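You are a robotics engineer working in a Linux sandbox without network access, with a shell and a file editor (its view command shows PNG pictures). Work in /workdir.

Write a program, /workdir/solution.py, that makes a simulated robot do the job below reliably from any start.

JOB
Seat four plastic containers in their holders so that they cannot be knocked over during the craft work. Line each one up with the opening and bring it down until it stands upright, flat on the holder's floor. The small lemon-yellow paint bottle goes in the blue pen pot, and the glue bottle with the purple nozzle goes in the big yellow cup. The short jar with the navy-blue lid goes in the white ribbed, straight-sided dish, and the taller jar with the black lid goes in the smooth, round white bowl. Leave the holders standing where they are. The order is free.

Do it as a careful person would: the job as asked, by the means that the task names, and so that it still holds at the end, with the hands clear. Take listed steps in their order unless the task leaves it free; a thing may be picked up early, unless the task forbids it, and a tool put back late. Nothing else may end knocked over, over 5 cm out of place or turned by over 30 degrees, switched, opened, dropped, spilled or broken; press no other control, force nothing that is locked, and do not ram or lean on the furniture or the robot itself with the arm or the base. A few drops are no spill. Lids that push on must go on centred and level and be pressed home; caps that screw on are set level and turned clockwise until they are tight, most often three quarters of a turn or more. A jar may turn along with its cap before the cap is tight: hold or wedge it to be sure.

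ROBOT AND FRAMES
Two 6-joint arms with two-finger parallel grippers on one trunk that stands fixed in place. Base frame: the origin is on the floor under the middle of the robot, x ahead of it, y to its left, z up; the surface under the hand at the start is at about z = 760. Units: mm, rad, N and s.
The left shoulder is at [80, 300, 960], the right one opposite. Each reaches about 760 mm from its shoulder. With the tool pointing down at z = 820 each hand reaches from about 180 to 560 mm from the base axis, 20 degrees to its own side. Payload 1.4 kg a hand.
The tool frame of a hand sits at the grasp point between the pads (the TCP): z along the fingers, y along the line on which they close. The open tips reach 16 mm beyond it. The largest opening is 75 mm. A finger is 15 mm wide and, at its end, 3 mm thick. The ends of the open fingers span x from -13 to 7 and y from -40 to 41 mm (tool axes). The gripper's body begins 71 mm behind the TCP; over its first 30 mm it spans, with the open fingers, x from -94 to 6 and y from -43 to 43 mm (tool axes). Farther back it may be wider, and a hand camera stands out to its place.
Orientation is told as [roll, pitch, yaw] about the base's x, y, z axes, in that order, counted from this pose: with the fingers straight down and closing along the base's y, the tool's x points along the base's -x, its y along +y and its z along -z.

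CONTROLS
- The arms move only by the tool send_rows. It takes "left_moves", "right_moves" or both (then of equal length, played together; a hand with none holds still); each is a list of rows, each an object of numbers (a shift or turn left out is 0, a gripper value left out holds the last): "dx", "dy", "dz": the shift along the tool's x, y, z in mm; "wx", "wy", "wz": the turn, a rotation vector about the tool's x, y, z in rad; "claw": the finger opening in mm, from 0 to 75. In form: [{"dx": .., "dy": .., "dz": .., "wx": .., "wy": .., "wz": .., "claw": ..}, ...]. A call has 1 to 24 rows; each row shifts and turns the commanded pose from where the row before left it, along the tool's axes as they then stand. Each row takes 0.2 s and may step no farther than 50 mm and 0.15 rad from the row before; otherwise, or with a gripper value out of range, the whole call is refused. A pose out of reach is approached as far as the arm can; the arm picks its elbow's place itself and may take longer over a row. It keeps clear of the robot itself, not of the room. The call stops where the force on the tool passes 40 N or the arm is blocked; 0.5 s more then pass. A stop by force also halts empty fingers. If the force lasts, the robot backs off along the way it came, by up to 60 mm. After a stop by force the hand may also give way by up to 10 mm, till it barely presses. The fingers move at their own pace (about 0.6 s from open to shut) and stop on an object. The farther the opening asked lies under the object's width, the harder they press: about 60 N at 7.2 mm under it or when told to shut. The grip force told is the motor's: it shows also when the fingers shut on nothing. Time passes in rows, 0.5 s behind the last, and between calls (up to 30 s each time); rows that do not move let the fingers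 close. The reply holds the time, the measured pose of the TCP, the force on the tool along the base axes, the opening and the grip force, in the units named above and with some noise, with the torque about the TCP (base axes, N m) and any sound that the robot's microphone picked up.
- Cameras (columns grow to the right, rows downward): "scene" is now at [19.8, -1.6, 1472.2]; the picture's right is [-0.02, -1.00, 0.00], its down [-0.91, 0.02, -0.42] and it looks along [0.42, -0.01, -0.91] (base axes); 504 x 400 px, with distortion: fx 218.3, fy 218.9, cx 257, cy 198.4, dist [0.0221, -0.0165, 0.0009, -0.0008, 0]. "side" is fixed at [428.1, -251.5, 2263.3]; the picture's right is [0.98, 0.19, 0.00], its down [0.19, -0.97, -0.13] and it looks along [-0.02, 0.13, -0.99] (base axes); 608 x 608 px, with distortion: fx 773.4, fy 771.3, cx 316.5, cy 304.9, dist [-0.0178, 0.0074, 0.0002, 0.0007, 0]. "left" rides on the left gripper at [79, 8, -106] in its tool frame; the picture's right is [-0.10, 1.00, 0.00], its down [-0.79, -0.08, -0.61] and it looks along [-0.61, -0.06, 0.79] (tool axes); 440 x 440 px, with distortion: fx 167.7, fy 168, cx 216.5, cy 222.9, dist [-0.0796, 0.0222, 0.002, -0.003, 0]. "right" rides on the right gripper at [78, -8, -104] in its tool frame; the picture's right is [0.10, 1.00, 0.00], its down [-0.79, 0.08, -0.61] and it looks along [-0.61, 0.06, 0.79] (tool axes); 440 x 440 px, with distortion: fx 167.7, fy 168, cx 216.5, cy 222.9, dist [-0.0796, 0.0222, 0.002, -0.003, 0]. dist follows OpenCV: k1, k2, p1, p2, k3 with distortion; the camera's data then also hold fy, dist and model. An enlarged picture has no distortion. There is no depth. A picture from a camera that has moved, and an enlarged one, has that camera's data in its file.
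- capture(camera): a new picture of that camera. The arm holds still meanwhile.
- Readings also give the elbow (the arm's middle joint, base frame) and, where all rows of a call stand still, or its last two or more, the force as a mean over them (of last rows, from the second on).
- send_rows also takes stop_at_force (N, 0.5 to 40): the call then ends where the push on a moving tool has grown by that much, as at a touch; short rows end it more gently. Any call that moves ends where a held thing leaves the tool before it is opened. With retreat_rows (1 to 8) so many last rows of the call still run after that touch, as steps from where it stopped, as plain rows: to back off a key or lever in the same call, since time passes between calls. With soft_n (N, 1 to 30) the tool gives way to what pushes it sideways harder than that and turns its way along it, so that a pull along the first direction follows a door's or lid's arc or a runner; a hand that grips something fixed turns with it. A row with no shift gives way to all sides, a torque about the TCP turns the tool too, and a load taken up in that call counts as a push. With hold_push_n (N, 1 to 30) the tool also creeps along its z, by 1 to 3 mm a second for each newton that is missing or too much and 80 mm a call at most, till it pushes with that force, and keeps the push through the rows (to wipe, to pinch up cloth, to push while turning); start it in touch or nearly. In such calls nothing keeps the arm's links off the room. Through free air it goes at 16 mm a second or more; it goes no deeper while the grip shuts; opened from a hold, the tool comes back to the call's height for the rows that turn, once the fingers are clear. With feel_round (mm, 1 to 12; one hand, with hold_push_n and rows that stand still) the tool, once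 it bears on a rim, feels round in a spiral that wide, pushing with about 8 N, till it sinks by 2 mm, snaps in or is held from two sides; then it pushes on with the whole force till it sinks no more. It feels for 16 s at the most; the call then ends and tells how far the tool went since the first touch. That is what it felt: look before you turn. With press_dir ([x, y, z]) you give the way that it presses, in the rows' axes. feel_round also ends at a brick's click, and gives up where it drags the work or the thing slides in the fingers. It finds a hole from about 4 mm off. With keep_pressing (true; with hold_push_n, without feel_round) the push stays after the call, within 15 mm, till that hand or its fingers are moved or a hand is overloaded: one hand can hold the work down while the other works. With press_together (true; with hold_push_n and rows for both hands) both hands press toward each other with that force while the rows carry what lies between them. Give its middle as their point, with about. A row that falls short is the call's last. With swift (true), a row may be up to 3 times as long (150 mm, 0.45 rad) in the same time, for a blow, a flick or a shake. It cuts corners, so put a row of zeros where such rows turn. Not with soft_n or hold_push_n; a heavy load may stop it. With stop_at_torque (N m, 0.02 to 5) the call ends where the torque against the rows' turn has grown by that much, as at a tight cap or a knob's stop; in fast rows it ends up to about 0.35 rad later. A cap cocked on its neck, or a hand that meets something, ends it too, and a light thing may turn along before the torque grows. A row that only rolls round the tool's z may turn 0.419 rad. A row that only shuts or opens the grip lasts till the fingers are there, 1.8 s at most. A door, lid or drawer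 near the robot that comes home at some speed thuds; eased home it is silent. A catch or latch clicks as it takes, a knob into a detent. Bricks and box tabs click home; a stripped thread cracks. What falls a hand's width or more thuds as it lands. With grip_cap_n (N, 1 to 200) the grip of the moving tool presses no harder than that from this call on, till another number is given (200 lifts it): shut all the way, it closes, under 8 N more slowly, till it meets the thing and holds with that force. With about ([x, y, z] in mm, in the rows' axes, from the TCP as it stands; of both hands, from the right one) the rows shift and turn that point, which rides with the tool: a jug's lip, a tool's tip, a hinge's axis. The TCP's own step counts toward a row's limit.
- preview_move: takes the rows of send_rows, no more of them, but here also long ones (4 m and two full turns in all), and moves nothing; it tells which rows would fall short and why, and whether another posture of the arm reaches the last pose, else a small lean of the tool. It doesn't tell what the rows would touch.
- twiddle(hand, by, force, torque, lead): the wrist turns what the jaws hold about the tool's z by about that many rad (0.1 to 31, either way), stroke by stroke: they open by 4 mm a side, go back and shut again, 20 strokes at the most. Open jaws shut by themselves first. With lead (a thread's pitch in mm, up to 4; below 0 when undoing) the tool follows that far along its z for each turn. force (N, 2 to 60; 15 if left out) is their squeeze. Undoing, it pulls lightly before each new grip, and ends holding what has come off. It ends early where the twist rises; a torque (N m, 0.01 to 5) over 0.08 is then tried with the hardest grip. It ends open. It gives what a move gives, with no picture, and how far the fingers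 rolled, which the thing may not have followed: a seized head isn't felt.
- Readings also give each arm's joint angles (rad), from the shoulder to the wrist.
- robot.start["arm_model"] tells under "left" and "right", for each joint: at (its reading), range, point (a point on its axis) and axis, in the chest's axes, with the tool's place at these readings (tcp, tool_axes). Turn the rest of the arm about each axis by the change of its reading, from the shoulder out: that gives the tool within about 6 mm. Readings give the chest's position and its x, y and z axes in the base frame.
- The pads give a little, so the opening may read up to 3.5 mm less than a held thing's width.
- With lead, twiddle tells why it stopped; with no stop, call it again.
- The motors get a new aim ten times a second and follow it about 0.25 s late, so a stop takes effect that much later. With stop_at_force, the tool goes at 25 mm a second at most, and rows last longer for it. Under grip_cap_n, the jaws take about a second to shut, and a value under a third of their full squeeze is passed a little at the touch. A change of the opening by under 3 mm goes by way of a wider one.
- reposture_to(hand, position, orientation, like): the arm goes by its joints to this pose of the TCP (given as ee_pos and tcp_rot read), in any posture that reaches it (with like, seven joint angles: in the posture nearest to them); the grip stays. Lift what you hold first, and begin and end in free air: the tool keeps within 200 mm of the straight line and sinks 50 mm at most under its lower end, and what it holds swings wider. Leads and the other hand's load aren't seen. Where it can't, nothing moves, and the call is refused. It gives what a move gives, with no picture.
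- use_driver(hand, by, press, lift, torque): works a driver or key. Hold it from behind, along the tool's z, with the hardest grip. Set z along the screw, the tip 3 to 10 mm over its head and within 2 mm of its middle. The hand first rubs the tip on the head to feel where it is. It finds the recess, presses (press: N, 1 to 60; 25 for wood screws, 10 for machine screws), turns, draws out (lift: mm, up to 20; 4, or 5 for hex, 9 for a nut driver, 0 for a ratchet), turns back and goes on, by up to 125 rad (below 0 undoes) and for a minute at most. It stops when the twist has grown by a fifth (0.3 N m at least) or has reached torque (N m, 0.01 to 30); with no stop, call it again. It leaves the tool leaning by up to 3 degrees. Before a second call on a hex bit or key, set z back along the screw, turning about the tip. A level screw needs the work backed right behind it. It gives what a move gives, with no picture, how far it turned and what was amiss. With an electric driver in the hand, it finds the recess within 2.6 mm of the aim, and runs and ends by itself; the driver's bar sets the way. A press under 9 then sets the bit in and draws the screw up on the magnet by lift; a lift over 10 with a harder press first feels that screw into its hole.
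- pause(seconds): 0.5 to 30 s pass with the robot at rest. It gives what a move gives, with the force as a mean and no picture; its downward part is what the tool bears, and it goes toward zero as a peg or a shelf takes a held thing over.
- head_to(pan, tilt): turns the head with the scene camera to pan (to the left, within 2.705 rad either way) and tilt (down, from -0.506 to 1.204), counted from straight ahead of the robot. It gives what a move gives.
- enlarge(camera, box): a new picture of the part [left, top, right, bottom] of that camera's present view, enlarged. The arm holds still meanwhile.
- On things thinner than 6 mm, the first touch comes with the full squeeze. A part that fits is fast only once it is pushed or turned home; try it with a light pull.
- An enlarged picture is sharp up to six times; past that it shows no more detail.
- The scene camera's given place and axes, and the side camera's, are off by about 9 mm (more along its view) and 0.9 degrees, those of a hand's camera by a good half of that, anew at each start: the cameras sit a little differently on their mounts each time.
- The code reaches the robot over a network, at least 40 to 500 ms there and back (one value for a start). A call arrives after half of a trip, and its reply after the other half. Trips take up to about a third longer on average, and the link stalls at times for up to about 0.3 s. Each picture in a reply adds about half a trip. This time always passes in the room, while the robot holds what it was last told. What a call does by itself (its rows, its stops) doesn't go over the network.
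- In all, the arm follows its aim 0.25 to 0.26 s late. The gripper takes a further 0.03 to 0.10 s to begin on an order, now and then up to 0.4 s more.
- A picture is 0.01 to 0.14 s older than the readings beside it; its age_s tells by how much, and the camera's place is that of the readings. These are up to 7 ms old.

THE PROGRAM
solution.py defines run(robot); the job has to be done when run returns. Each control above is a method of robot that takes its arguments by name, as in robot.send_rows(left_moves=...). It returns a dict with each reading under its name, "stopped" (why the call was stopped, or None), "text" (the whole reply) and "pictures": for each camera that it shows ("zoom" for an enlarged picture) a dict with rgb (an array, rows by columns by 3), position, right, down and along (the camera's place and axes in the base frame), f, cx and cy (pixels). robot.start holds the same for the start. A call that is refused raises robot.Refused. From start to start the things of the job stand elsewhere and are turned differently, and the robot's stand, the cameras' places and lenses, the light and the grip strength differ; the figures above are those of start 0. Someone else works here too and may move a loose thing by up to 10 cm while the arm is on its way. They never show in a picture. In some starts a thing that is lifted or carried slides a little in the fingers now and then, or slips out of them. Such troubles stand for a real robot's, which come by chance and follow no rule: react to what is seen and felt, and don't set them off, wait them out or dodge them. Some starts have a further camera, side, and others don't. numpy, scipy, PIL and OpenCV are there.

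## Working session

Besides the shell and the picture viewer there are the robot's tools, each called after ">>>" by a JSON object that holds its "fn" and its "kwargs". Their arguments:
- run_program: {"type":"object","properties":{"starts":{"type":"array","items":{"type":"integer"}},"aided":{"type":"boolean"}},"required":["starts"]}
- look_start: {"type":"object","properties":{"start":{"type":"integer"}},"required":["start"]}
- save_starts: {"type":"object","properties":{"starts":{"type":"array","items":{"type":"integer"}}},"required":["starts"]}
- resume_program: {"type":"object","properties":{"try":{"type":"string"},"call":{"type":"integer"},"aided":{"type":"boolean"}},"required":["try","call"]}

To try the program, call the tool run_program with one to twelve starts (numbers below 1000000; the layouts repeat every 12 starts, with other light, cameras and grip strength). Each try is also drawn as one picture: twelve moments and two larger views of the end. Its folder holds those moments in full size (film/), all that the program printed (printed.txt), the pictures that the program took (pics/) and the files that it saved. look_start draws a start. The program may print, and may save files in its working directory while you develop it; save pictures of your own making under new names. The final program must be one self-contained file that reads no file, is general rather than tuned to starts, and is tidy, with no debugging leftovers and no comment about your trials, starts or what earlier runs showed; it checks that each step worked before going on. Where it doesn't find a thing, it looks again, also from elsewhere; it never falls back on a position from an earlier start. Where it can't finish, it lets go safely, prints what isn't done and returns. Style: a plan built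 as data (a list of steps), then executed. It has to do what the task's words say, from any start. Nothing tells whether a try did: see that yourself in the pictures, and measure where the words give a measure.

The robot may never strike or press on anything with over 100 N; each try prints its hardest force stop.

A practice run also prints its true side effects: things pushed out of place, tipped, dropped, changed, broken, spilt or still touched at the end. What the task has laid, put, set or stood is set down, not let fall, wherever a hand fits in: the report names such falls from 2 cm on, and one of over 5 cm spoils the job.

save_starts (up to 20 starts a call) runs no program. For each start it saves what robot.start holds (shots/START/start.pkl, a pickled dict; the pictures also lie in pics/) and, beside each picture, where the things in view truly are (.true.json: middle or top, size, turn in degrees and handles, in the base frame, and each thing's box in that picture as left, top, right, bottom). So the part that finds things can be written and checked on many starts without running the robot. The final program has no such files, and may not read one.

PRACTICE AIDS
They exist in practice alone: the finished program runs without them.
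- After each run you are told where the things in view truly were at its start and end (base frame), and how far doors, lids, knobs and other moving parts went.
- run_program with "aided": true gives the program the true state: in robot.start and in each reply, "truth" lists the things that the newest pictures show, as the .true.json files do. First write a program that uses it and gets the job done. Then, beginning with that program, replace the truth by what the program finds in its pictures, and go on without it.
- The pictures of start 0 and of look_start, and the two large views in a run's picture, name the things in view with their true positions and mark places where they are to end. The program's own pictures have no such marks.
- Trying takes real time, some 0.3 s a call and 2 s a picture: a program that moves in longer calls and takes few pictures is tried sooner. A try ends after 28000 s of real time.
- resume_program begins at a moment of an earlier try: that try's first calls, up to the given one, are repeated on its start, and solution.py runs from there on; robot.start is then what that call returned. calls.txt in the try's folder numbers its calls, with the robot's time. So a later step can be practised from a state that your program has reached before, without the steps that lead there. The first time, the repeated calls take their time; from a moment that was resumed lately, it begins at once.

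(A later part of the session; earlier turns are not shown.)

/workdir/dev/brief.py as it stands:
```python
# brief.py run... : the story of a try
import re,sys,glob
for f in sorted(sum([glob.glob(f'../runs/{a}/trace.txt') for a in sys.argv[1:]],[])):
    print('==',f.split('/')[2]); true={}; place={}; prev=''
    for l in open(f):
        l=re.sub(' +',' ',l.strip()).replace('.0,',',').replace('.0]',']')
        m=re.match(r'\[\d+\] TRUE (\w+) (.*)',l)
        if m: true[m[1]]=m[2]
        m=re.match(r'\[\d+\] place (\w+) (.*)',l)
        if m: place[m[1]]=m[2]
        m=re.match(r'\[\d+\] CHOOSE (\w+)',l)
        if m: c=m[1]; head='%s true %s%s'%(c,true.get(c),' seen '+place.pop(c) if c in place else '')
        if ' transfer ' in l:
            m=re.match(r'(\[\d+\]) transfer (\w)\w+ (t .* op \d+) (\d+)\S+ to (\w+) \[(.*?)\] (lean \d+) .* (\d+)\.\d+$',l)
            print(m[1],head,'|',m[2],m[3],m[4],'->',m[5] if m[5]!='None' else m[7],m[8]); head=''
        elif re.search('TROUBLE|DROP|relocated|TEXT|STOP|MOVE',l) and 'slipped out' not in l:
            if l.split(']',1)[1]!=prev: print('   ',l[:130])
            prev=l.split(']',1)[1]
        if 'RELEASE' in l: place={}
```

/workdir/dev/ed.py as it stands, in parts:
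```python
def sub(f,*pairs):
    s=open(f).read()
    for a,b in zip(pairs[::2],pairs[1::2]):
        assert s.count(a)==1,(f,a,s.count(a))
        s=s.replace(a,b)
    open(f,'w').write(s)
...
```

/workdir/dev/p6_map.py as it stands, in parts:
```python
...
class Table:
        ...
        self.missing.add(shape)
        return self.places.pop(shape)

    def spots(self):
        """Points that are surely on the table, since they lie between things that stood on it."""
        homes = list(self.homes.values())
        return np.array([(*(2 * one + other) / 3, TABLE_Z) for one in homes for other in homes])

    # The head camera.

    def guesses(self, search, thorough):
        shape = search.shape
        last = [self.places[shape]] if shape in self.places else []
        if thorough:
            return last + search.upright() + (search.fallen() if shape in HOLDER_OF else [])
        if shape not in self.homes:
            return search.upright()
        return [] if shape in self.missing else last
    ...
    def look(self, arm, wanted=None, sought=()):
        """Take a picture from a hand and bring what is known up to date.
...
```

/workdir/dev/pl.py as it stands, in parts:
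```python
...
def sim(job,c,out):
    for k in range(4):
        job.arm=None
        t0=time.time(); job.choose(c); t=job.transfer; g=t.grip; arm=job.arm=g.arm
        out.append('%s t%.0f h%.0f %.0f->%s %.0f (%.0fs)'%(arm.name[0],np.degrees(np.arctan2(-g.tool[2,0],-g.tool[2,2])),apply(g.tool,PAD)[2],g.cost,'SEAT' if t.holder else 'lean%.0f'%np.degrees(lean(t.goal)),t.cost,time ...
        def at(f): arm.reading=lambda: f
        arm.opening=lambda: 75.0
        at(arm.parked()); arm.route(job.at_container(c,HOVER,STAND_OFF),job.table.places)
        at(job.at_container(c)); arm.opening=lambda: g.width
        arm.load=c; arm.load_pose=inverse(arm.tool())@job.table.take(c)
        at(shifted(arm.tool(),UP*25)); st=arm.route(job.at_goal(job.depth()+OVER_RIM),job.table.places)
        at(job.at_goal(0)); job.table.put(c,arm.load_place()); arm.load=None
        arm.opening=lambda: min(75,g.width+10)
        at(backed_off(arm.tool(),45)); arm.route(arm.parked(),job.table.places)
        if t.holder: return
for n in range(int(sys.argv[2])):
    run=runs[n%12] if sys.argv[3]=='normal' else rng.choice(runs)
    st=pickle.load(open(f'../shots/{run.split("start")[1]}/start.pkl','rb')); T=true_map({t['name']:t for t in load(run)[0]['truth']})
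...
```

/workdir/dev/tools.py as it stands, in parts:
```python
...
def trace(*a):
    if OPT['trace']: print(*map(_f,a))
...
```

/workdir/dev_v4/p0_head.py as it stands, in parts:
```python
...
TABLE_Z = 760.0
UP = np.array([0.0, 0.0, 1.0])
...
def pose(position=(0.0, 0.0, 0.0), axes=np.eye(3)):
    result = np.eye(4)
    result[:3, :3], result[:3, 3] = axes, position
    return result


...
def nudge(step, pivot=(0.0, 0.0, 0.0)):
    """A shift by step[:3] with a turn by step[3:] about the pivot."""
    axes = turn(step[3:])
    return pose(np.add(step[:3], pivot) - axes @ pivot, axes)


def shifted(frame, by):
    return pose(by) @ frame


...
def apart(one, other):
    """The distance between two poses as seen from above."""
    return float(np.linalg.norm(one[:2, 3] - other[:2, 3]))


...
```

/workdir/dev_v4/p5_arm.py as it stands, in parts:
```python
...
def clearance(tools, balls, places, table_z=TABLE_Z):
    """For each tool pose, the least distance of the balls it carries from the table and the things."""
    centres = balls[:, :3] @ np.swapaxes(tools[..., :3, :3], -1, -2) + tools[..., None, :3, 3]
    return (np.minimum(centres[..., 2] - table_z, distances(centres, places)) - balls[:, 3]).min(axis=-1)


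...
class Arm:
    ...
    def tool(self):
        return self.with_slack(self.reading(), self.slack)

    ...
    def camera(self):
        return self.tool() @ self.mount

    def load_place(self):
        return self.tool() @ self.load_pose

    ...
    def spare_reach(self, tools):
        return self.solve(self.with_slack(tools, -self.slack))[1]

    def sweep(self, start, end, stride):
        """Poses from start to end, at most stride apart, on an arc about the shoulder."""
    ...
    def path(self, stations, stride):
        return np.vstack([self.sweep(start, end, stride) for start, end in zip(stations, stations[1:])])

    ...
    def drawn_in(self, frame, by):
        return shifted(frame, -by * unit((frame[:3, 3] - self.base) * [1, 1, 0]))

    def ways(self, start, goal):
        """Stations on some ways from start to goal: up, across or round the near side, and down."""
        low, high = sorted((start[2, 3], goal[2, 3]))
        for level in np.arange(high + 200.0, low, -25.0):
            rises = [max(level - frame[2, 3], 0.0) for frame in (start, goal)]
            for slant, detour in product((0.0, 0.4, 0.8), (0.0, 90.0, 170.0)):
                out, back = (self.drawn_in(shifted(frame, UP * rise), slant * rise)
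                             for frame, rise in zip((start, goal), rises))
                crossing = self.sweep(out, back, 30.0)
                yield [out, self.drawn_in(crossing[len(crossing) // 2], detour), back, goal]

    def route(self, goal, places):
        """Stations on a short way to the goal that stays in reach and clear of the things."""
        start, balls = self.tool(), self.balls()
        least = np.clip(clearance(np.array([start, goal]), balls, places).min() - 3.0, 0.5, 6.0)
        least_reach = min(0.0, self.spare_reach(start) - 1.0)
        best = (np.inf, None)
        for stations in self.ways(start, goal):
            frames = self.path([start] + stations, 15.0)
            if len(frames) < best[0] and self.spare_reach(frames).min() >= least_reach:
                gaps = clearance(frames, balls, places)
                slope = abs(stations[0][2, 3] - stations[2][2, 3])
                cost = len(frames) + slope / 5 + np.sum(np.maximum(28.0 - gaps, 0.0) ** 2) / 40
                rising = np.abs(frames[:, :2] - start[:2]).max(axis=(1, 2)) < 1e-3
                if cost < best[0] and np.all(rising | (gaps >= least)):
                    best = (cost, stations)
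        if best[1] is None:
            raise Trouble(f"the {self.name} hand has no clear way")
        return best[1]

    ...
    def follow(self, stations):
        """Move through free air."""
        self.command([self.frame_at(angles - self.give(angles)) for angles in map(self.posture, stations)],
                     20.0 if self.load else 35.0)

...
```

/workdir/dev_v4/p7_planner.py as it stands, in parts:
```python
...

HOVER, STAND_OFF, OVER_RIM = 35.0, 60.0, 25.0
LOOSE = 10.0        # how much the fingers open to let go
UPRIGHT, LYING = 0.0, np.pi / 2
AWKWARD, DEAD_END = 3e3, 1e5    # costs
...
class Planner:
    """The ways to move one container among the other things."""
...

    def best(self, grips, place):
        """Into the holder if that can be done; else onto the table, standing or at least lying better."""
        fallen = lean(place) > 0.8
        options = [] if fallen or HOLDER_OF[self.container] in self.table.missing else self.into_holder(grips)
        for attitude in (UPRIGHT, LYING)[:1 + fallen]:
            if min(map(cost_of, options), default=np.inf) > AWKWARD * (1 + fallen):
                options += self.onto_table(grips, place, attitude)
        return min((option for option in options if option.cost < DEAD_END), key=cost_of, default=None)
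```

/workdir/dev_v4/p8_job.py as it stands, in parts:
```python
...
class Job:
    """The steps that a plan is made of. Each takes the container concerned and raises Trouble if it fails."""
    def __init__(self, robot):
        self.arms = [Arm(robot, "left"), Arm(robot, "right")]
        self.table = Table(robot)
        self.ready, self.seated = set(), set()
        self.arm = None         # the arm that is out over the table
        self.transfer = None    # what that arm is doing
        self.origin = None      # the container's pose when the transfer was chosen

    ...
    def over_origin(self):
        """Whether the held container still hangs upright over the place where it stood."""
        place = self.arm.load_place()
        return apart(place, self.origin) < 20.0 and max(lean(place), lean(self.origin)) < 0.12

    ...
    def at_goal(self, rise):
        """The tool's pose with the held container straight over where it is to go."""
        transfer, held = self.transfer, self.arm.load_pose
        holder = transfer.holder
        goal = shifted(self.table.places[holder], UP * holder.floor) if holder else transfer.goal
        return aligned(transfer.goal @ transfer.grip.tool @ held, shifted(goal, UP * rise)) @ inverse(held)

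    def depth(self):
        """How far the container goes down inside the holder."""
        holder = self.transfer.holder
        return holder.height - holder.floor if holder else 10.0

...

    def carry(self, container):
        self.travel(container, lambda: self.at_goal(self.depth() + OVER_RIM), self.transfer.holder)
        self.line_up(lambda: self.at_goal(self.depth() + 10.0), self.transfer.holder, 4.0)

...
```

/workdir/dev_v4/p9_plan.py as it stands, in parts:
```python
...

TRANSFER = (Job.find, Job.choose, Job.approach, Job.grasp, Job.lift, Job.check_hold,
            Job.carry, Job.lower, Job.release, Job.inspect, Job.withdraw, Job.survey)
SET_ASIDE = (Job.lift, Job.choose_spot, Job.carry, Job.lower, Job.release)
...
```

```bash
cd /workdir/dev && python3 - <<'E'
from ed import *
sub('p5_arm.py',
'''    def ways(self, start, goal):''',
'''    def swung(self, frame, by):
        """The frame moved sideways on its arc about the shoulder."""
        return nudge((0.0, 0.0, 0.0, 0.0, 0.0, by / apart(frame, pose(self.base))), self.base) @ frame

    def ways(self, start, goal):''',
'''        """Stations on a short way to the goal that stays in reach and clear of the things."""''',
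'''        """Stations on a short way to the goal that stays in reach, clear of the things and, with a load, inboard."""''',
'''                rising = np.abs''',
'''                if self.load:
                    cost += np.sum(np.maximum(min(start[0, 3], goal[0, 3]) - frames[:, 0, 3], 0.0)) / 10
                rising = np.abs''')
sub('p6_map.py',
'''    # The head camera.
''',
'''    def front(self):
        """How near to the robot the table surely reaches."""
        return min(home[0] - shape.radius for shape, home in self.homes.items())

    # The head camera.
''')
sub('p7_planner.py',
'HOVER, STAND_OFF, OVER_RIM = 35.0, 60.0, 25.0','HOVER, STAND_OFF, OVER_RIM, OVER_TABLE = 35.0, 60.0, 25.0, 28.0',
'''    def best(self, grips, place):''',
'''    def rising_place(self, arm, goal, rise):
        """Where the held container is best raised on its way to the goal: near it and far from the table's edge.

        Gives a tool pose that can be reached low over the table, or None if the present one is as good.
        """
        start, balls = arm.tool(), arm.balls()
        inboard = min(self.table.front() + self.container.height + 60.0, goal[0, 3])

        def risk(tool):
            return apart(tool, goal) + 2.0 * max(inboard - tool[0, 3], 0.0)

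        least = min(clearance(start, balls, self.others, -np.inf) - 1.0, 16.0)
        best = (risk(start) - 50.0, None)
        for back, aside in product(np.arange(0.0, 181.0, 20.0), np.arange(-240.0, 241.0, 20.0)):
            high = arm.swung(arm.drawn_in(goal, back), aside)
            low = shifted(high, -rise * UP)
            cost = risk(low) + 0.3 * apart(low, start)
            if cost < best[0]:
                along_table, over = arm.sweep(start, low, 12.0), arm.path([low, high, goal], 15.0)
                if (arm.spare_reach(np.vstack([along_table, over])).min() > 5.0
                        and clearance(along_table, balls, self.others, -np.inf).min() > least
                        and clearance(over, balls, self.others).min() > 18.0):
                    best = (cost, low)
        return best[1]

    def best(self, grips, place):''')
sub('p8_job.py',
'''    def carry(self, container):''',
'''    def draw_near(self, container):
        """Take the container to its holder's side, low over the table, so that it cannot fall far or off the edge."""
        arm, holder = self.arm, self.transfer.holder
        if holder:
            goal = Planner(self.arms, self.table, container).rising_place(
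                arm, self.at_goal(self.depth() + OVER_RIM), holder.height + OVER_RIM - OVER_TABLE)
            if goal is not None:
                arm.follow([goal])
                self.table.look(arm)
                trace("  near", goal[:3, 3], (arm.tool() - goal)[:3, 3], arm.load_place()[:3, 3], clearance(arm.tool(), arm.balls(), self.table.places, -np.inf))
                self.origin = pose((*arm.load_place()[:2, 3], TABLE_Z))

    def carry(self, container):''',
"# the container's pose when the transfer was chosen","# where the container stands, or can be stood straight down again",
'''"""Whether the held container still hangs upright over the place where it stood."""''','''"""Whether the held container hangs upright over a place where it can stand."""''')
sub('p9_plan.py',
'''Job.lift, Job.check_hold,
            Job.carry,''','''Job.lift, Job.check_hold, Job.draw_near, Job.check_hold,
            Job.carry,''')
s=open('pl.py').read()
s=s.replace("at(shifted(arm.tool(),UP*25)); st=arm.route(job.at_goal(job.depth()+OVER_RIM),job.table.places)",
"""at(shifted(arm.tool(),UP*25))
        if t.holder:
            t0=time.time(); G=job.at_goal(job.depth()+OVER_RIM); low=Planner(job.arms,job.table,c).rising_place(arm,G,t.holder.height+OVER_RIM-OVER_TABLE)
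            out[-1]='%s %s>%s>%s %.1fs'%(out[-1][:10],arm.tool()[:2,3].astype(int),None if low is None else low[:2,3].astype(int),G[:2,3].astype(int),time.time()-t0)
            if low is not None: at(low)
        st=arm.route(job.at_goal(job.depth()+OVER_RIM),job.table.places)
        out[-1]+=' x%.0f z%+.0f'%(min(s[0,3] for s in st),st[0][2,3]-st[-1][2,3])""")
open('pl.py','w').write(s)
E
head -20 tools.py; sh mk.sh; python3 pl.py 0 12 normal | sed 's/  */ /g; s/ | /\n      /g'
```

```text
import pickle,sys,time,glob,os
import numpy as np
from mont import mont
np.set_printoptions(precision=1,suppress=True,linewidth=200)
HERE=os.path.dirname(os.path.abspath(__file__))
for f in sorted(glob.glob(HERE+'/p[0-9]*.py')): exec(compile(open(f).read(),f,'exec'))
NAMES=dict(zip(['paint bottle','glue bottle','blue paint jar','black paint jar','pen pot','yellow cup','mixing dish','bead bowl'],THINGS))
SHORT=dict(zip(THINGS,['pnt','glu','sjar','tjar','pot','cup','dish','bowl']))
def true_map(truth): return {s:pose([*truth[n]['centre'][:2],760],turn([0,0,np.radians(truth[n]['yaw'])])) for n,s in NAMES.items()}
def draw(rgb,pic,scene,k=2,col=(0,255,0)):
    im=cv2.resize(rgb,None,fx=k,fy=k,interpolation=cv2.INTER_CUBIC)
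    for s,F in scene.items():
        P,_=visible_edges(pic,scene,s,4)
        for u in pic.project(apply(F,P)):
            x,y=np.rint((u+.5)*k-.5).astype(int); im[y:y+1+(k>1),x:x+1+(k>1)]=col
    return im


_SH=SHORT
def _f(a):
0 r t35 h139 [386 -73]>[ 519 -278]>[ 510 -397] 0.2s x510 z+25
      r t35 h89 [419 19]>[515 -49]>[ 548 -122] 0.1s x515 z+25
      l t35 h60 [404 360]>[521 392]>[570 293] 0.2s x522 z+25
      l t35 h46 [426 131]>[493 166]>[545 77] 0.1s x494 z+25
2 r t45 h139 [ 422 -144]>[ 570 -216]>[ 576 -336] 0.1s x570 z+25
      r t45 h89 [526 -56]>[566 -69]>[ 613 -138] 0.1s x566 z+25
      l t35 h60 [486 309]>[579 345]>[618 241] 0.1s x579 z+25
      l t35 h46 [476 131]>[510 143]>[596 88] 0.1s x510 z+25
4 r t35 h139 [ 403 -208]>[ 467 -229]>[ 471 -349] 0.1s x468 z+25
      r t35 h89 [ 447 -110]>[509 -59]>[ 541 -132] 0.1s x509 z+25
      l t35 h60 [434 199]>[541 156]>[561 275] 0.1s x542 z+25
      l t35 h46 [426 82]>[492 116]>[534 23] 0.1s x492 z+25
6 r t40 h139 [ 463 -116]>[ 514 -197]>[ 525 -317] 0.1s x514 z+25
      r t40 h89 [423 41]>[569 -82]>[ 595 -157] 0.1s x570 z+25
      l t35 h60 [438 306]>[560 255]>[599 359] 0.1s x560 z+25
      l t40 h46 [475 131]>[551 63]>[618 126] 0.1s x551 z+25
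10 r t35 h139 [ 458 -125]>None>[ 461 -295] 0.0s x458 z+25
      r t40 h89 [442 17]>[563 -43]>[ 594 -117] 0.1s x564 z+25
      l t35 h60 [453 283]>[552 342]>[591 237] 0.1s x553 z+25
      l t35 h46 [476 131]>[513 147]>[591 70] 0.1s x514 z+25
11 r t40 h139 [ 398 -256]>[ 513 -167]>[ 532 -286] 0.1s x514 z+25
      r t35 h89 [389 -38]>[ 500 -150]>[531 -69] 0.1s x500 z+25
      l t35 h60 [423 381]>[551 386]>[598 286] 0.2s x552 z+25
      l t35 h46 [426 131]>[492 149]>[540 58] 0.1s x492 z+25
14 r t45 h139 [ 422 -144]>[ 570 -216]>[ 576 -336] 0.1s x571 z+25
      r t45 h89 [526 -56]>[566 -69]>[ 613 -138] 0.1s x566 z+25
      l t35 h60 [486 309]>[579 345]>[618 241] 0.1s x579 z+25
      l t35 h46 [476 131]>[510 143]>[596 88] 0.1s x510 z+25
15 r t40 h139 [ 568 -228]>None>[ 544 -378] 0.0s x545 z+0
      r t40 h89 [437 5]>[555 -37]>[ 587 -110] 0.1s x555 z+25
      l t35 h60 [477 394]>None>[482 269] 0.0s x477 z+25
      l t40 h46 [475 131]>[550 50]>[619 111] 0.1s x551 z+25
5 r t35 h139 [ 382 -239]>[ 469 -233]>[ 471 -353] 0.1s x469 z+25
      r t35 h89 [396 -20]>[ 506 -139]>[525 -37] 0.1s x507 z+25
      l t35 h60 [441 327]>[508 417]>[563 299] 0.1s x509 z+25
      l t35 h46 [426 131]>[471 166]>[558 112] 0.1s x471 z+25
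7 r t35 h139 [ 409 -216]>[ 492 -255]>[ 511 -358] 0.1s x493 z+0
      r t35 h89 [435 21]>[ 490 -101]>[ 518 -176] 0.1s x491 z+25
      l t35 h60 [411 316]>[552 374]>[596 272] 0.1s x552 z+25
      l t35 h46 [426 131]>[495 55]>[566 114] 0.1s x495 z+25
8 r t40 h139 [408 31]>None>[ 522 -252] 0.7s x409 z+25
      l t40 h89 [556 48]>None>[479 -64] 0.0s x480 z-0
      l t35 h60 [397 344]>[513 311]>[539 420] 0.1s x514 z+25
      l t35 h46 [426 181]>[503 255]>[546 160] 0.1s x504 z+25
9 r t35 h139 [ 493 -193]>None>[ 510 -343] 0.0s x493 z+25
      r t35 h89 [450 36]>[458 -17]>[499 -86] 0.1s x459 z+25
      l t35 h60 [436 442]>None>[439 302] 0.0s x436 z+25
      l t40 h46 [425 179]>[509 136]>[557 45] 0.1s x510 z+25
```

```bash
cd /workdir/dev && python3 - <<'E'
from ed import *
sub('p5_arm.py',
'''        """Stations on a short way to the goal that stays in reach, clear of the things and, with a load, inboard."""''',
'''        """Stations on a short way to the goal that stays in reach and clear of the things.

        A load is taken no higher, and no nearer to the table's edge, than it has to be.
        """''',
'''                    cost += np.sum(np.maximum(min(start[0, 3], goal[0, 3]) - frames[:, 0, 3], 0.0)) / 10
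''','''                    cost += (frames[:, 2, 3].max() - frames[:, 0, 3].min()) / 2
''',
'''            if len(frames) < best[0] and self.spare_reach''','''            if len(frames) < best[0] and self.spare_reach''')
sub('p5_arm.py','cost += (frames[:, 2, 3].max() - frames[:, 0, 3].min()) / 2','cost += (np.ptp(frames[:, 2, 3]) + np.ptp(frames[:, 0, 3])) / 2')
sub('p7_planner.py','self.table.front() + self.container.height + 60.0','self.table.front() + TUMBLE * rise',
'UPRIGHT, LYING =','TUMBLE = 1.6        # how far a container may tumble, for each mm that it is raised\nUPRIGHT, LYING =')
E
sh mk.sh; python3 pl.py 0 12 normal | sed 's/  */ /g; s/ | /\n      /g'
```

```text
0 r t35 h139 [386 -73]>[ 519 -278]>[ 510 -397] 0.2s x510 z+0
      r t35 h89 [419 19]>[515 -49]>[ 548 -122] 0.1s x515 z+0
      l t35 h60 [404 360]>[469 334]>[570 293] 0.1s x470 z+0
      l t35 h46 [426 131]>None>[545 77] 0.0s x426 z+0
2 r t45 h139 [ 422 -144]>[ 570 -216]>[ 576 -336] 0.1s x570 z+0
      r t45 h89 [526 -56]>[566 -69]>[ 613 -138] 0.1s x566 z+0
      l t35 h60 [486 309]>None>[618 241] 0.0s x487 z+0
      l t35 h46 [476 131]>None>[596 88] 0.0s x476 z+0
4 r t35 h139 [ 403 -208]>[ 467 -229]>[ 471 -349] 0.1s x468 z+0
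      r t35 h89 [ 447 -110]>[509 -59]>[ 541 -132] 0.1s x509 z+0
      l t35 h60 [434 199]>[458 240]>[561 275] 0.1s x458 z+0
      l t35 h46 [426 82]>None>[534 23] 0.1s x427 z+0
6 r t40 h139 [ 463 -116]>[ 514 -197]>[ 525 -317] 0.1s x514 z+0
      r t40 h89 [423 41]>[569 -82]>[ 595 -157] 0.1s x570 z+0
      l t35 h60 [438 306]>[502 308]>[599 359] 0.2s x502 z+0
      l t40 h46 [475 131]>None>[618 126] 0.1s x476 z+0
10 r t35 h139 [ 458 -125]>None>[ 461 -295] 0.0s x458 z+0
      r t40 h89 [442 17]>[563 -43]>[ 594 -117] 0.1s x564 z+0
      l t35 h60 [453 283]>[494 289]>[591 237] 0.1s x495 z+0
      l t35 h46 [476 131]>None>[591 70] 0.0s x476 z+0
11 r t40 h139 [ 398 -256]>[ 513 -167]>[ 532 -286] 0.1s x514 z+0
      r t35 h89 [389 -38]>[ 500 -150]>[531 -69] 0.1s x500 z+0
      l t35 h60 [423 381]>[498 328]>[598 286] 0.2s x498 z+0
      l t35 h46 [426 131]>None>[540 58] 0.1s x426 z+0
14 r t45 h139 [ 422 -144]>[ 570 -216]>[ 576 -336] 0.1s x571 z+0
      r t45 h89 [526 -56]>[566 -69]>[ 613 -138] 0.1s x566 z+0
      l t35 h60 [486 309]>None>[618 241] 0.0s x487 z+0
      l t35 h46 [476 131]>None>[596 88] 0.0s x476 z+0
15 r t40 h139 [ 568 -228]>None>[ 544 -378] 0.0s x545 z+0
      r t40 h89 [437 5]>[555 -37]>[ 587 -110] 0.1s x555 z+0
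      l t35 h60 [477 394]>None>[482 269] 0.0s x477 z+0
      l t40 h46 [475 131]>[524 143]>[619 111] 0.1s x525 z+0
5 r t35 h139 [ 382 -239]>[ 469 -233]>[ 471 -353] 0.1s x469 z+0
      r t35 h89 [396 -20]>[ 506 -139]>[525 -37] 0.1s x507 z+0
      l t35 h60 [441 327]>None>[563 299] 0.0s x441 z+0
      l t35 h46 [426 131]>None>[558 112] 0.0s x426 z+0
7 r t35 h139 [ 409 -216]>[ 492 -255]>[ 511 -358] 0.1s x493 z+0
      r t35 h89 [435 21]>[ 490 -101]>[ 518 -176] 0.1s x491 z+0
      l t35 h60 [411 316]>[497 317]>[596 272] 0.1s x497 z+0
      l t35 h46 [426 131]>[465 130]>[566 114] 0.1s x465 z+0
8 r t40 h139 [408 31]>None>[ 522 -252] 0.6s x409 z+0
      l t40 h89 [556 48]>None>[479 -64] 0.0s x480 z-0
      l t35 h60 [397 344]>[449 356]>[539 420] 0.1s x450 z+0
      l t35 h46 [426 181]>None>[546 160] 0.0s x426 z+0
9 r t35 h139 [ 493 -193]>None>[ 510 -343] 0.1s x493 z+0
      r t35 h89 [450 36]>[458 -17]>[499 -86] 0.1s x459 z+0
      l t35 h60 [436 442]>None>[439 302] 0.0s x436 z+0
      l t40 h46 [425 179]>[476 108]>[557 45] 0.1s x477 z+0
```

>>> {"fn": "run_program", "kwargs": {"starts": [5,11,0], "aided": true}}

```text
start 5: the program ran to its end; ended at 513 s after 274 calls; force stops 0; side effects: none; picture: runs/033_start5/film.png
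truly, at the start (base frame, mm): paint bottle middle [399.0, -18.0, 806.0], turned -168.0 degrees; pen pot middle [529.0, -35.0, 809.0], turned 70.0 degrees; blue paint jar middle [430.0, 130.0, 788.0], turned -90.0 degrees; mixing dish middle [562.0, 111.0, 783.0], turned -118.0 degrees; glue bottle middle [386.0, -239.0, 847.0], turned -89.0 degrees; yellow cup middle [475.0, -354.0, 835.0], turned -177.0 degrees; black paint jar middle [445.0, 328.0, 804.0], turned -141.0 degrees; bead bowl middle [568.0, 299.0, 785.0], turned 4.0 degrees; black paint lid middle [445.0, 328.0, 845.0], turned -141.0 degrees; blue paint lid middle [430.0, 130.0, 813.0], turned -90.0 degrees; bottle cap middle [399.0, -18.0, 848.0], turned -168.0 degrees; small wooden heart middle [679.0, 410.0, 763.0], turned -80.0 degrees; pine plaque middle [730.0, 270.0, 766.0], turned -90.0 degrees; wooden star middle [743.0, 476.0, 763.0], turned -70.0 degrees; fine brush middle [749.0, 141.0, 764.0], turned -2.0 degrees; wooden tag middle [810.0, 420.0, 763.0], turned -102.0 degrees
truly, at the end (base frame, mm): paint bottle middle [533.0, -31.0, 810.0], turned -48.0 degrees; pen pot middle [529.0, -35.0, 809.0], turned 70.0 degrees; blue paint jar middle [560.0, 111.0, 796.0], turned -83.0 degrees; mixing dish middle [562.0, 111.0, 783.0], turned -118.0 degrees; glue bottle middle [476.0, -354.0, 884.0], turned -98.0 degrees; yellow cup middle [475.0, -353.0, 835.0], turned -178.0 degrees; black paint jar middle [568.0, 299.0, 818.0], turned -147.0 degrees; bead bowl middle [568.0, 299.0, 785.0], turned 4.0 degrees
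check_hold: the lemon-yellow paint bottle has slid too far to be carried
sink: the lemon-yellow paint bottle slipped out of the fingers
draw_near: the lemon-yellow paint bottle slipped out of the fingers
carry: the jar with the navy-blue lid slipped out of the fingers

start 11: the program ran to its end; ended at 352 s after 206 calls; force stops 0; side effects: none; picture: runs/033_start11/film.png
truly, at the start (base frame, mm): paint bottle middle [393.0, -36.0, 806.0], turned 156.0 degrees; pen pot middle [535.0, -67.0, 809.0], turned -29.0 degrees; blue paint jar middle [430.0, 130.0, 788.0], turned -90.0 degrees; mixing dish middle [544.0, 56.0, 783.0], turned -70.0 degrees; glue bottle middle [403.0, -256.0, 847.0], turned -31.0 degrees; yellow cup middle [537.0, -286.0, 835.0], turned -173.0 degrees; black paint jar middle [427.0, 382.0, 804.0], turned 3.0 degrees; bead bowl middle [603.0, 286.0, 785.0], turned -96.0 degrees; black paint lid middle [427.0, 382.0, 845.0], turned 3.0 degrees; blue paint lid middle [430.0, 130.0, 813.0], turned -90.0 degrees; bottle cap middle [393.0, -36.0, 848.0], turned 156.0 degrees; small wooden heart middle [679.0, 410.0, 763.0], turned -80.0 degrees; pine plaque middle [730.0, 270.0, 766.0], turned -90.0 degrees; wooden star middle [743.0, 476.0, 763.0], turned -70.0 degrees; fine brush middle [749.0, 141.0, 764.0], turned -2.0 degrees; wooden tag middle [810.0, 420.0, 763.0], turned -102.0 degrees
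truly, at the end (base frame, mm): paint bottle middle [538.0, -65.0, 810.0], turned 140.0 degrees; pen pot middle [535.0, -67.0, 809.0], turned -29.0 degrees; blue paint jar middle [547.0, 57.0, 796.0], turned -98.0 degrees; mixing dish middle [544.0, 56.0, 783.0], turned -70.0 degrees; glue bottle middle [522.0, -282.0, 883.0], turned -30.0 degrees; yellow cup middle [519.0, -282.0, 835.0], turned -169.0 degrees; black paint jar middle [603.0, 286.0, 818.0], turned -6.0 degrees; bead bowl middle [603.0, 286.0, 785.0], turned -96.0 degrees
draw_near: the jar with the black lid slipped out of the fingers
carry: the jar with the navy-blue lid slipped out of the fingers

start 0: the program ran to its end; ended at 332 s after 201 calls; force stops 0; side effects: none; picture: runs/033_start0/film.png
truly, at the start (base frame, mm): paint bottle middle [423.0, 22.0, 806.0], turned 131.0 degrees; pen pot middle [552.0, -121.0, 809.0], turned 76.0 degrees; blue paint jar middle [430.0, 130.0, 788.0], turned -90.0 degrees; mixing dish middle [549.0, 76.0, 783.0], turned 47.0 degrees; glue bottle middle [390.0, -71.0, 847.0], turned 177.0 degrees; yellow cup middle [514.0, -398.0, 835.0], turned 78.0 degrees; black paint jar middle [408.0, 361.0, 804.0], turned -92.0 degrees; bead bowl middle [575.0, 293.0, 785.0], turned -85.0 degrees; black paint lid middle [408.0, 361.0, 845.0], turned -92.0 degrees; blue paint lid middle [430.0, 130.0, 813.0], turned -90.0 degrees; bottle cap middle [423.0, 22.0, 848.0], turned 131.0 degrees; small wooden heart middle [679.0, 410.0, 763.0], turned -80.0 degrees; pine plaque middle [730.0, 270.0, 766.0], turned -90.0 degrees; wooden star middle [743.0, 476.0, 763.0], turned -70.0 degrees; fine brush middle [749.0, 141.0, 764.0],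 turned -2.0 degrees; slatted wooden heart middle [829.0, -218.0, 764.0], turned 154.0 degrees
truly, at the end (base frame, mm): paint bottle middle [558.0, -118.0, 810.0], turned 123.0 degrees; pen pot middle [552.0, -121.0, 809.0], turned 76.0 degrees; blue paint jar middle [550.0, 75.0, 796.0], turned -86.0 degrees; mixing dish middle [549.0, 76.0, 783.0], turned 47.0 degrees; glue bottle middle [515.0, -399.0, 883.0], turned 143.0 degrees; yellow cup middle [516.0, -398.0, 835.0], turned 78.0 degrees; black paint jar middle [575.0, 293.0, 818.0], turned -98.0 degrees; bead bowl middle [575.0, 293.0, 785.0], turned -85.0 degrees
lift: the glue bottle slipped out of the fingers
check_hold: the lemon-yellow paint bottle has slid too far to be carried
```

```bash
cd /workdir/runs; grep -H "  near\|TROUBLE\|  seat" 033_*/trace.txt | sed 's/array//g; s/  */ /g; s/.trace.txt//' | cut -c1-220
```

```text
033_start0:[19] TROUBLE the glue bottle slipped out of the fingers
033_start0:[39] near [ 513.8 -304. 929.5] [ 5.9 -7.7 6.2] [ 529.4 -310.7 794.5] 18.09
033_start0:[56] seat [-0.8 -0.9 36. ] 0.31
033_start0:[74] TROUBLE the lemon-yellow paint bottle has slid too far to be carried
033_start0:[104] near [518.8 -58.7 881.6] [ 1.6 -0.4 4.6] [526.2 -56.7 792.6] 20.59
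033_start0:[123] seat [5.2 2.1 4.4] 0.16
033_start0:[144] near [478. 326. 854.3] [4.6 4.6 4.5] [486.8 331.3 792.5] 17.33
033_start0:[162] seat [ 0.1 0.1 12.4] 0.70
033_start0:[194] seat [ 2.3 -1. 7.1] 0.29
033_start11:[22] near [ 521.4 -170.4 930.2] [ 0.5 -0.6 5. ] [ 532.2 -167.1 792. ] 34.49
033_start11:[47] seat [ 4.3 -0.2 35.5] 0.08
033_start11:[69] near [ 512.5 -153.9 882.9] [-0.7 -2.5 4. ] [ 516.2 -153.6 792.2] 31.44
033_start11:[86] seat [2.7 1.6 4.3] 0.17
033_start11:[107] TROUBLE the jar with the black lid slipped out of the fingers
033_start11:[144] seat [ 0.1 -0.2 13.4] 0.37
033_start11:[163] TROUBLE the jar with the navy-blue lid slipped out of the fingers
033_start11:[199] seat [4.4 0.2 8.3] 0.33
033_start5:[21] near [ 474.4 -217.9 932.5] [2.4 5.4 5.7] [ 484. -211. 793.9] 40.27
033_start5:[43] seat [ 2. -0.3 36.5] 0.19
033_start5:[62] TROUBLE the lemon-yellow paint bottle has slid too far to be carried
033_start5:[63] TROUBLE the lemon-yellow paint bottle slipped out of the fingers
033_start5:[85] TROUBLE the lemon-yellow paint bottle slipped out of the fingers
033_start5:[124] seat [ 0.2 -0.2 12.8] 0.12
033_start5:[145] TROUBLE the jar with the navy-blue lid slipped out of the fingers
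033_start5:[183] seat [ 0.3 -0.3 6.6] 0.32
033_start5:[245] near [ 522.7 -126.6 881.5] [-4.7 7. 4.6] [ 522.8 -117.5 792.3] 38.20
033_start5:[267] seat [3.5 3.9 4.6] 0.01
```

```bash
cd /workdir/dev && python3 brief.py '033_*' | cut -c1-200; sed 's/  */ /g' ../runs/033_start11/trace.txt | awk -F'[][]' '$2>=22 && $2<=47' | grep -v " table \| edge " | cut -c1-150
```

```text
== 033_start0
[8] glu true None | r t 35 h 139 op 75 1 -> cup 2
[27] glu true [379, -80, 847] 0 | r t 40 h 139 op 75 2 -> cup 4
[62] pnt true None | r t 40 h 89 op 75 2 -> pot 3
    [74] TROUBLE the lemon-yellow paint bottle has slid too far to be carried
[90] pnt true [423, 24, 806] 0 | r t 40 h 89 op 75 1 -> pot 3
[129] tjar true None | l t 35 h 60 op 75 1 -> bowl 2
[168] sjar true None | l t 35 h 46 op 75 0 -> dish 1
== 033_start11
[8] glu true None | r t 40 h 139 op 75 1 -> cup 2
[53] pnt true None | r t 40 h 89 op 75 2 -> pot 3
[93] tjar true None | l t 35 h 60 op 75 1 -> bowl 2
    [107] STOP stopped in row 5 (left hand): the held thing left the tool; the commanded pose is now the measured one
[115] tjar true [500, 350, 804] 0 | l t 35 h 60 op 75 0 -> bowl 0
[150] sjar true None | l t 35 h 46 op 75 0 -> dish 1
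    [163] STOP stopped in row 8 (left hand): the held thing left the tool; the commanded pose is now the measured one
[171] sjar true [429, 119, 788] 0 | l t 35 h 46 op 75 0 -> dish 1
== 033_start5
[8] glu true None | r t 35 h 139 op 75 2 -> cup 4
[49] pnt true None | r t 35 h 89 op 75 1 -> pot 1
    [62] relocated dish None
    [62] TROUBLE the lemon-yellow paint bottle has slid too far to be carried
    [63] STOP stopped in row 1 (right hand): the held thing left the tool; the commanded pose is now the measured one
[72] pnt true [401, -20, 806] 0 | r t 35 h 89 op 75 1 -> pot 1
    [85] STOP stopped in row 8 (right hand): the held thing left the tool; the commanded pose is now the measured one
[93] tjar true None | l t 35 h 60 op 75 0 -> bowl 1
[130] sjar true None | l t 40 h 46 op 75 0 -> dish 1
    [145] STOP stopped in row 7 (left hand): the held thing left the tool; the commanded pose is now the measured one
[153] sjar true [428, 122, 788] 0 | l t 40 h 46 op 75 0 -> dish 1
[190] pnt true [470, -98, 777] 91 -142.00 seen [487.8 -88.8 777.5] lean 90 dir -51 | r t 70 h 89 op 37 1562 -> lean 0 2258
[230] pnt true [440, -46, 806] 0 | r t 35 h 89 op 75 0 -> pot 1
[22] track stay [1. 0. 0.6] [ 0. 0.2 -0.3] glu=0.58 glu=258
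[22] track search [0.2 0.2 1.4] [-0.4 -1.7 -0. ] glu=0.72 glu=256
[22] slid glu 0.59
[22] near [ 521.4 -170.4 930.2] [ 0.5 -0.6 5. ] [ 532.2 -167.1 792. ] 34.49
[22] CHECK_HOLD glu
[22] CARRY glu
[23] TRUE glu [535.0, -285.0, 1028.0] 2 
[24] track stay [ 1. -0. 0.7] [ 0. -0.1 -0.1] glu=0.69 glu=256
[24] track search [ 1.7 -0.5 -0.1] [-2.2 1.7 -3.3] glu=0.82 glu=258
[25] TRUE glu [534.0, -285.0, 1010.0] 2 
[26] TRUE glu [534.0, -285.0, 1009.0] 2 
[26] track stay [ 0.1 -0. -0. ] [-0. -0. -0.] glu=0.70 glu=256
[26] track search [ 0.7 -0.4 -0.8] [-2.3 1.7 -3.3] glu=0.80 glu=258
[26] miss [0.3 1.3 2.1] [-0. -0.4 -0.1] 2.09 28.70
[26] LOWER glu
[27] TRUE glu [532.0, -286.0, 948.0] 2 
[28] track stay [-0.1 0. 0.2] [-0.2 0. -0.1] glu=0.69 glu=218
[28] track search [ 0.1 -0.2 0. ] [-1.5 0.3 -1.7] glu=0.75 glu=215
[28] miss [ 0.2 0.6 -0.3] [-0. -0. 0.] 0.79 28.70
[29] TRUE glu [534.0, -286.0, 901.0] 2 
[29] TRUE cup [535.0, -285.0, 835.0] 0 
[30] TRUE glu [529.0, -287.0, 897.0] 3 
[30] TRUE cup [529.0, -284.0, 835.0] 0 
[31] TRUE glu [532.0, -287.0, 899.0] 2 
[32] track stay [ 0. -0. 0.1] [ 0. 0. -0.2] glu=0.74 glu=139
[32] track search [ 0.5 -0.4 -0.6] [-1.6 1.5 -2.6] glu=0.82 glu=138
[32] miss [ 8.3 -2.2 -3.9] [-0.1 -0.6 0. ] 10.09 28.70
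[33] TRUE glu [526.0, -287.0, 902.0] 2 
[33] TRUE cup [528.0, -284.0, 835.0] 0 
[34] TRUE glu [525.0, -286.0, 902.0] 3 
[34] TRUE cup [526.0, -284.0, 835.0] 0 
[35] track stay [0. 0. 0.] [-0. 0.1 -0.1] glu=0.75 glu=139
[35] track search [ 0.5 -0.3 -0.8] [-1.7 1.4 -2.5] glu=0.84 glu=137
[35] miss [ 3.2 -2.5 2.9] [-0.1 -0.1 0.2] 4.34 28.70
[36] TRUE glu [523.0, -284.0, 901.0] 3 
[36] TRUE cup [524.0, -283.0, 835.0] 0 
[37] TRUE glu [523.0, -284.0, 900.0] 3 
[38] track stay [-0. -0. -0.1] [-0. 0.1 -0.1] glu=0.77 glu=141
[38] track search [ 0.6 -0.4 -0.9] [-1.6 1.2 -2.3] glu=0.85 glu=140
[38] miss [ 3.7 -1.3 1.1] [-0.3 -0.1 0.1] 3.91 28.70
[39] TRUE glu [520.0, -284.0, 886.0] 3 
[39] TRUE cup [518.0, -282.0, 835.0] 0 
[39] probe 0.00 2.01 inf [ 0. -1.4 -2.9]
[40] TRUE glu [521.0, -283.0, 884.0] 2 
[40] probe 3.00 2.54 2.47 [ 2.5 0. -0.4]
[41] TRUE glu [521.0, -283.0, 883.0] 2 
[41] TRUE cup [519.0, -282.0, 835.0] 0 
[41] probe 6.00 4.76 0.78 [-0.7 0.1 0. ]
[42] TRUE glu [521.0, -282.0, 883.0] 2 
[44] track stay [ 0. 0. -0.1] [-0.1 0.1 -0. ] glu=0.75 glu=115
[44] track search [ 0.7 -0.3 -1. ] [-1.7 1.5 -2.2] glu=0.86 glu=114
[44] rest [ 7.5 0.2 35.7] 0.65 [ 3.6 -1. 1.5]
[44] RELEASE glu
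[45] TRUE glu [522.0, -282.0, 883.0] 2 
[46] INSPECT glu
[47] track stay [-0. 0.2 -0.1] [0. 0.1 0. ] glu=0.80 glu=168
[47] track search [ 0.8 0.9 -0.4] [ 0.5 -0.4 0.3] glu=0.81 glu=168
[47] seat [ 4.3 -0.2 35.5] 0.08
[47] WITHDRAW glu
```

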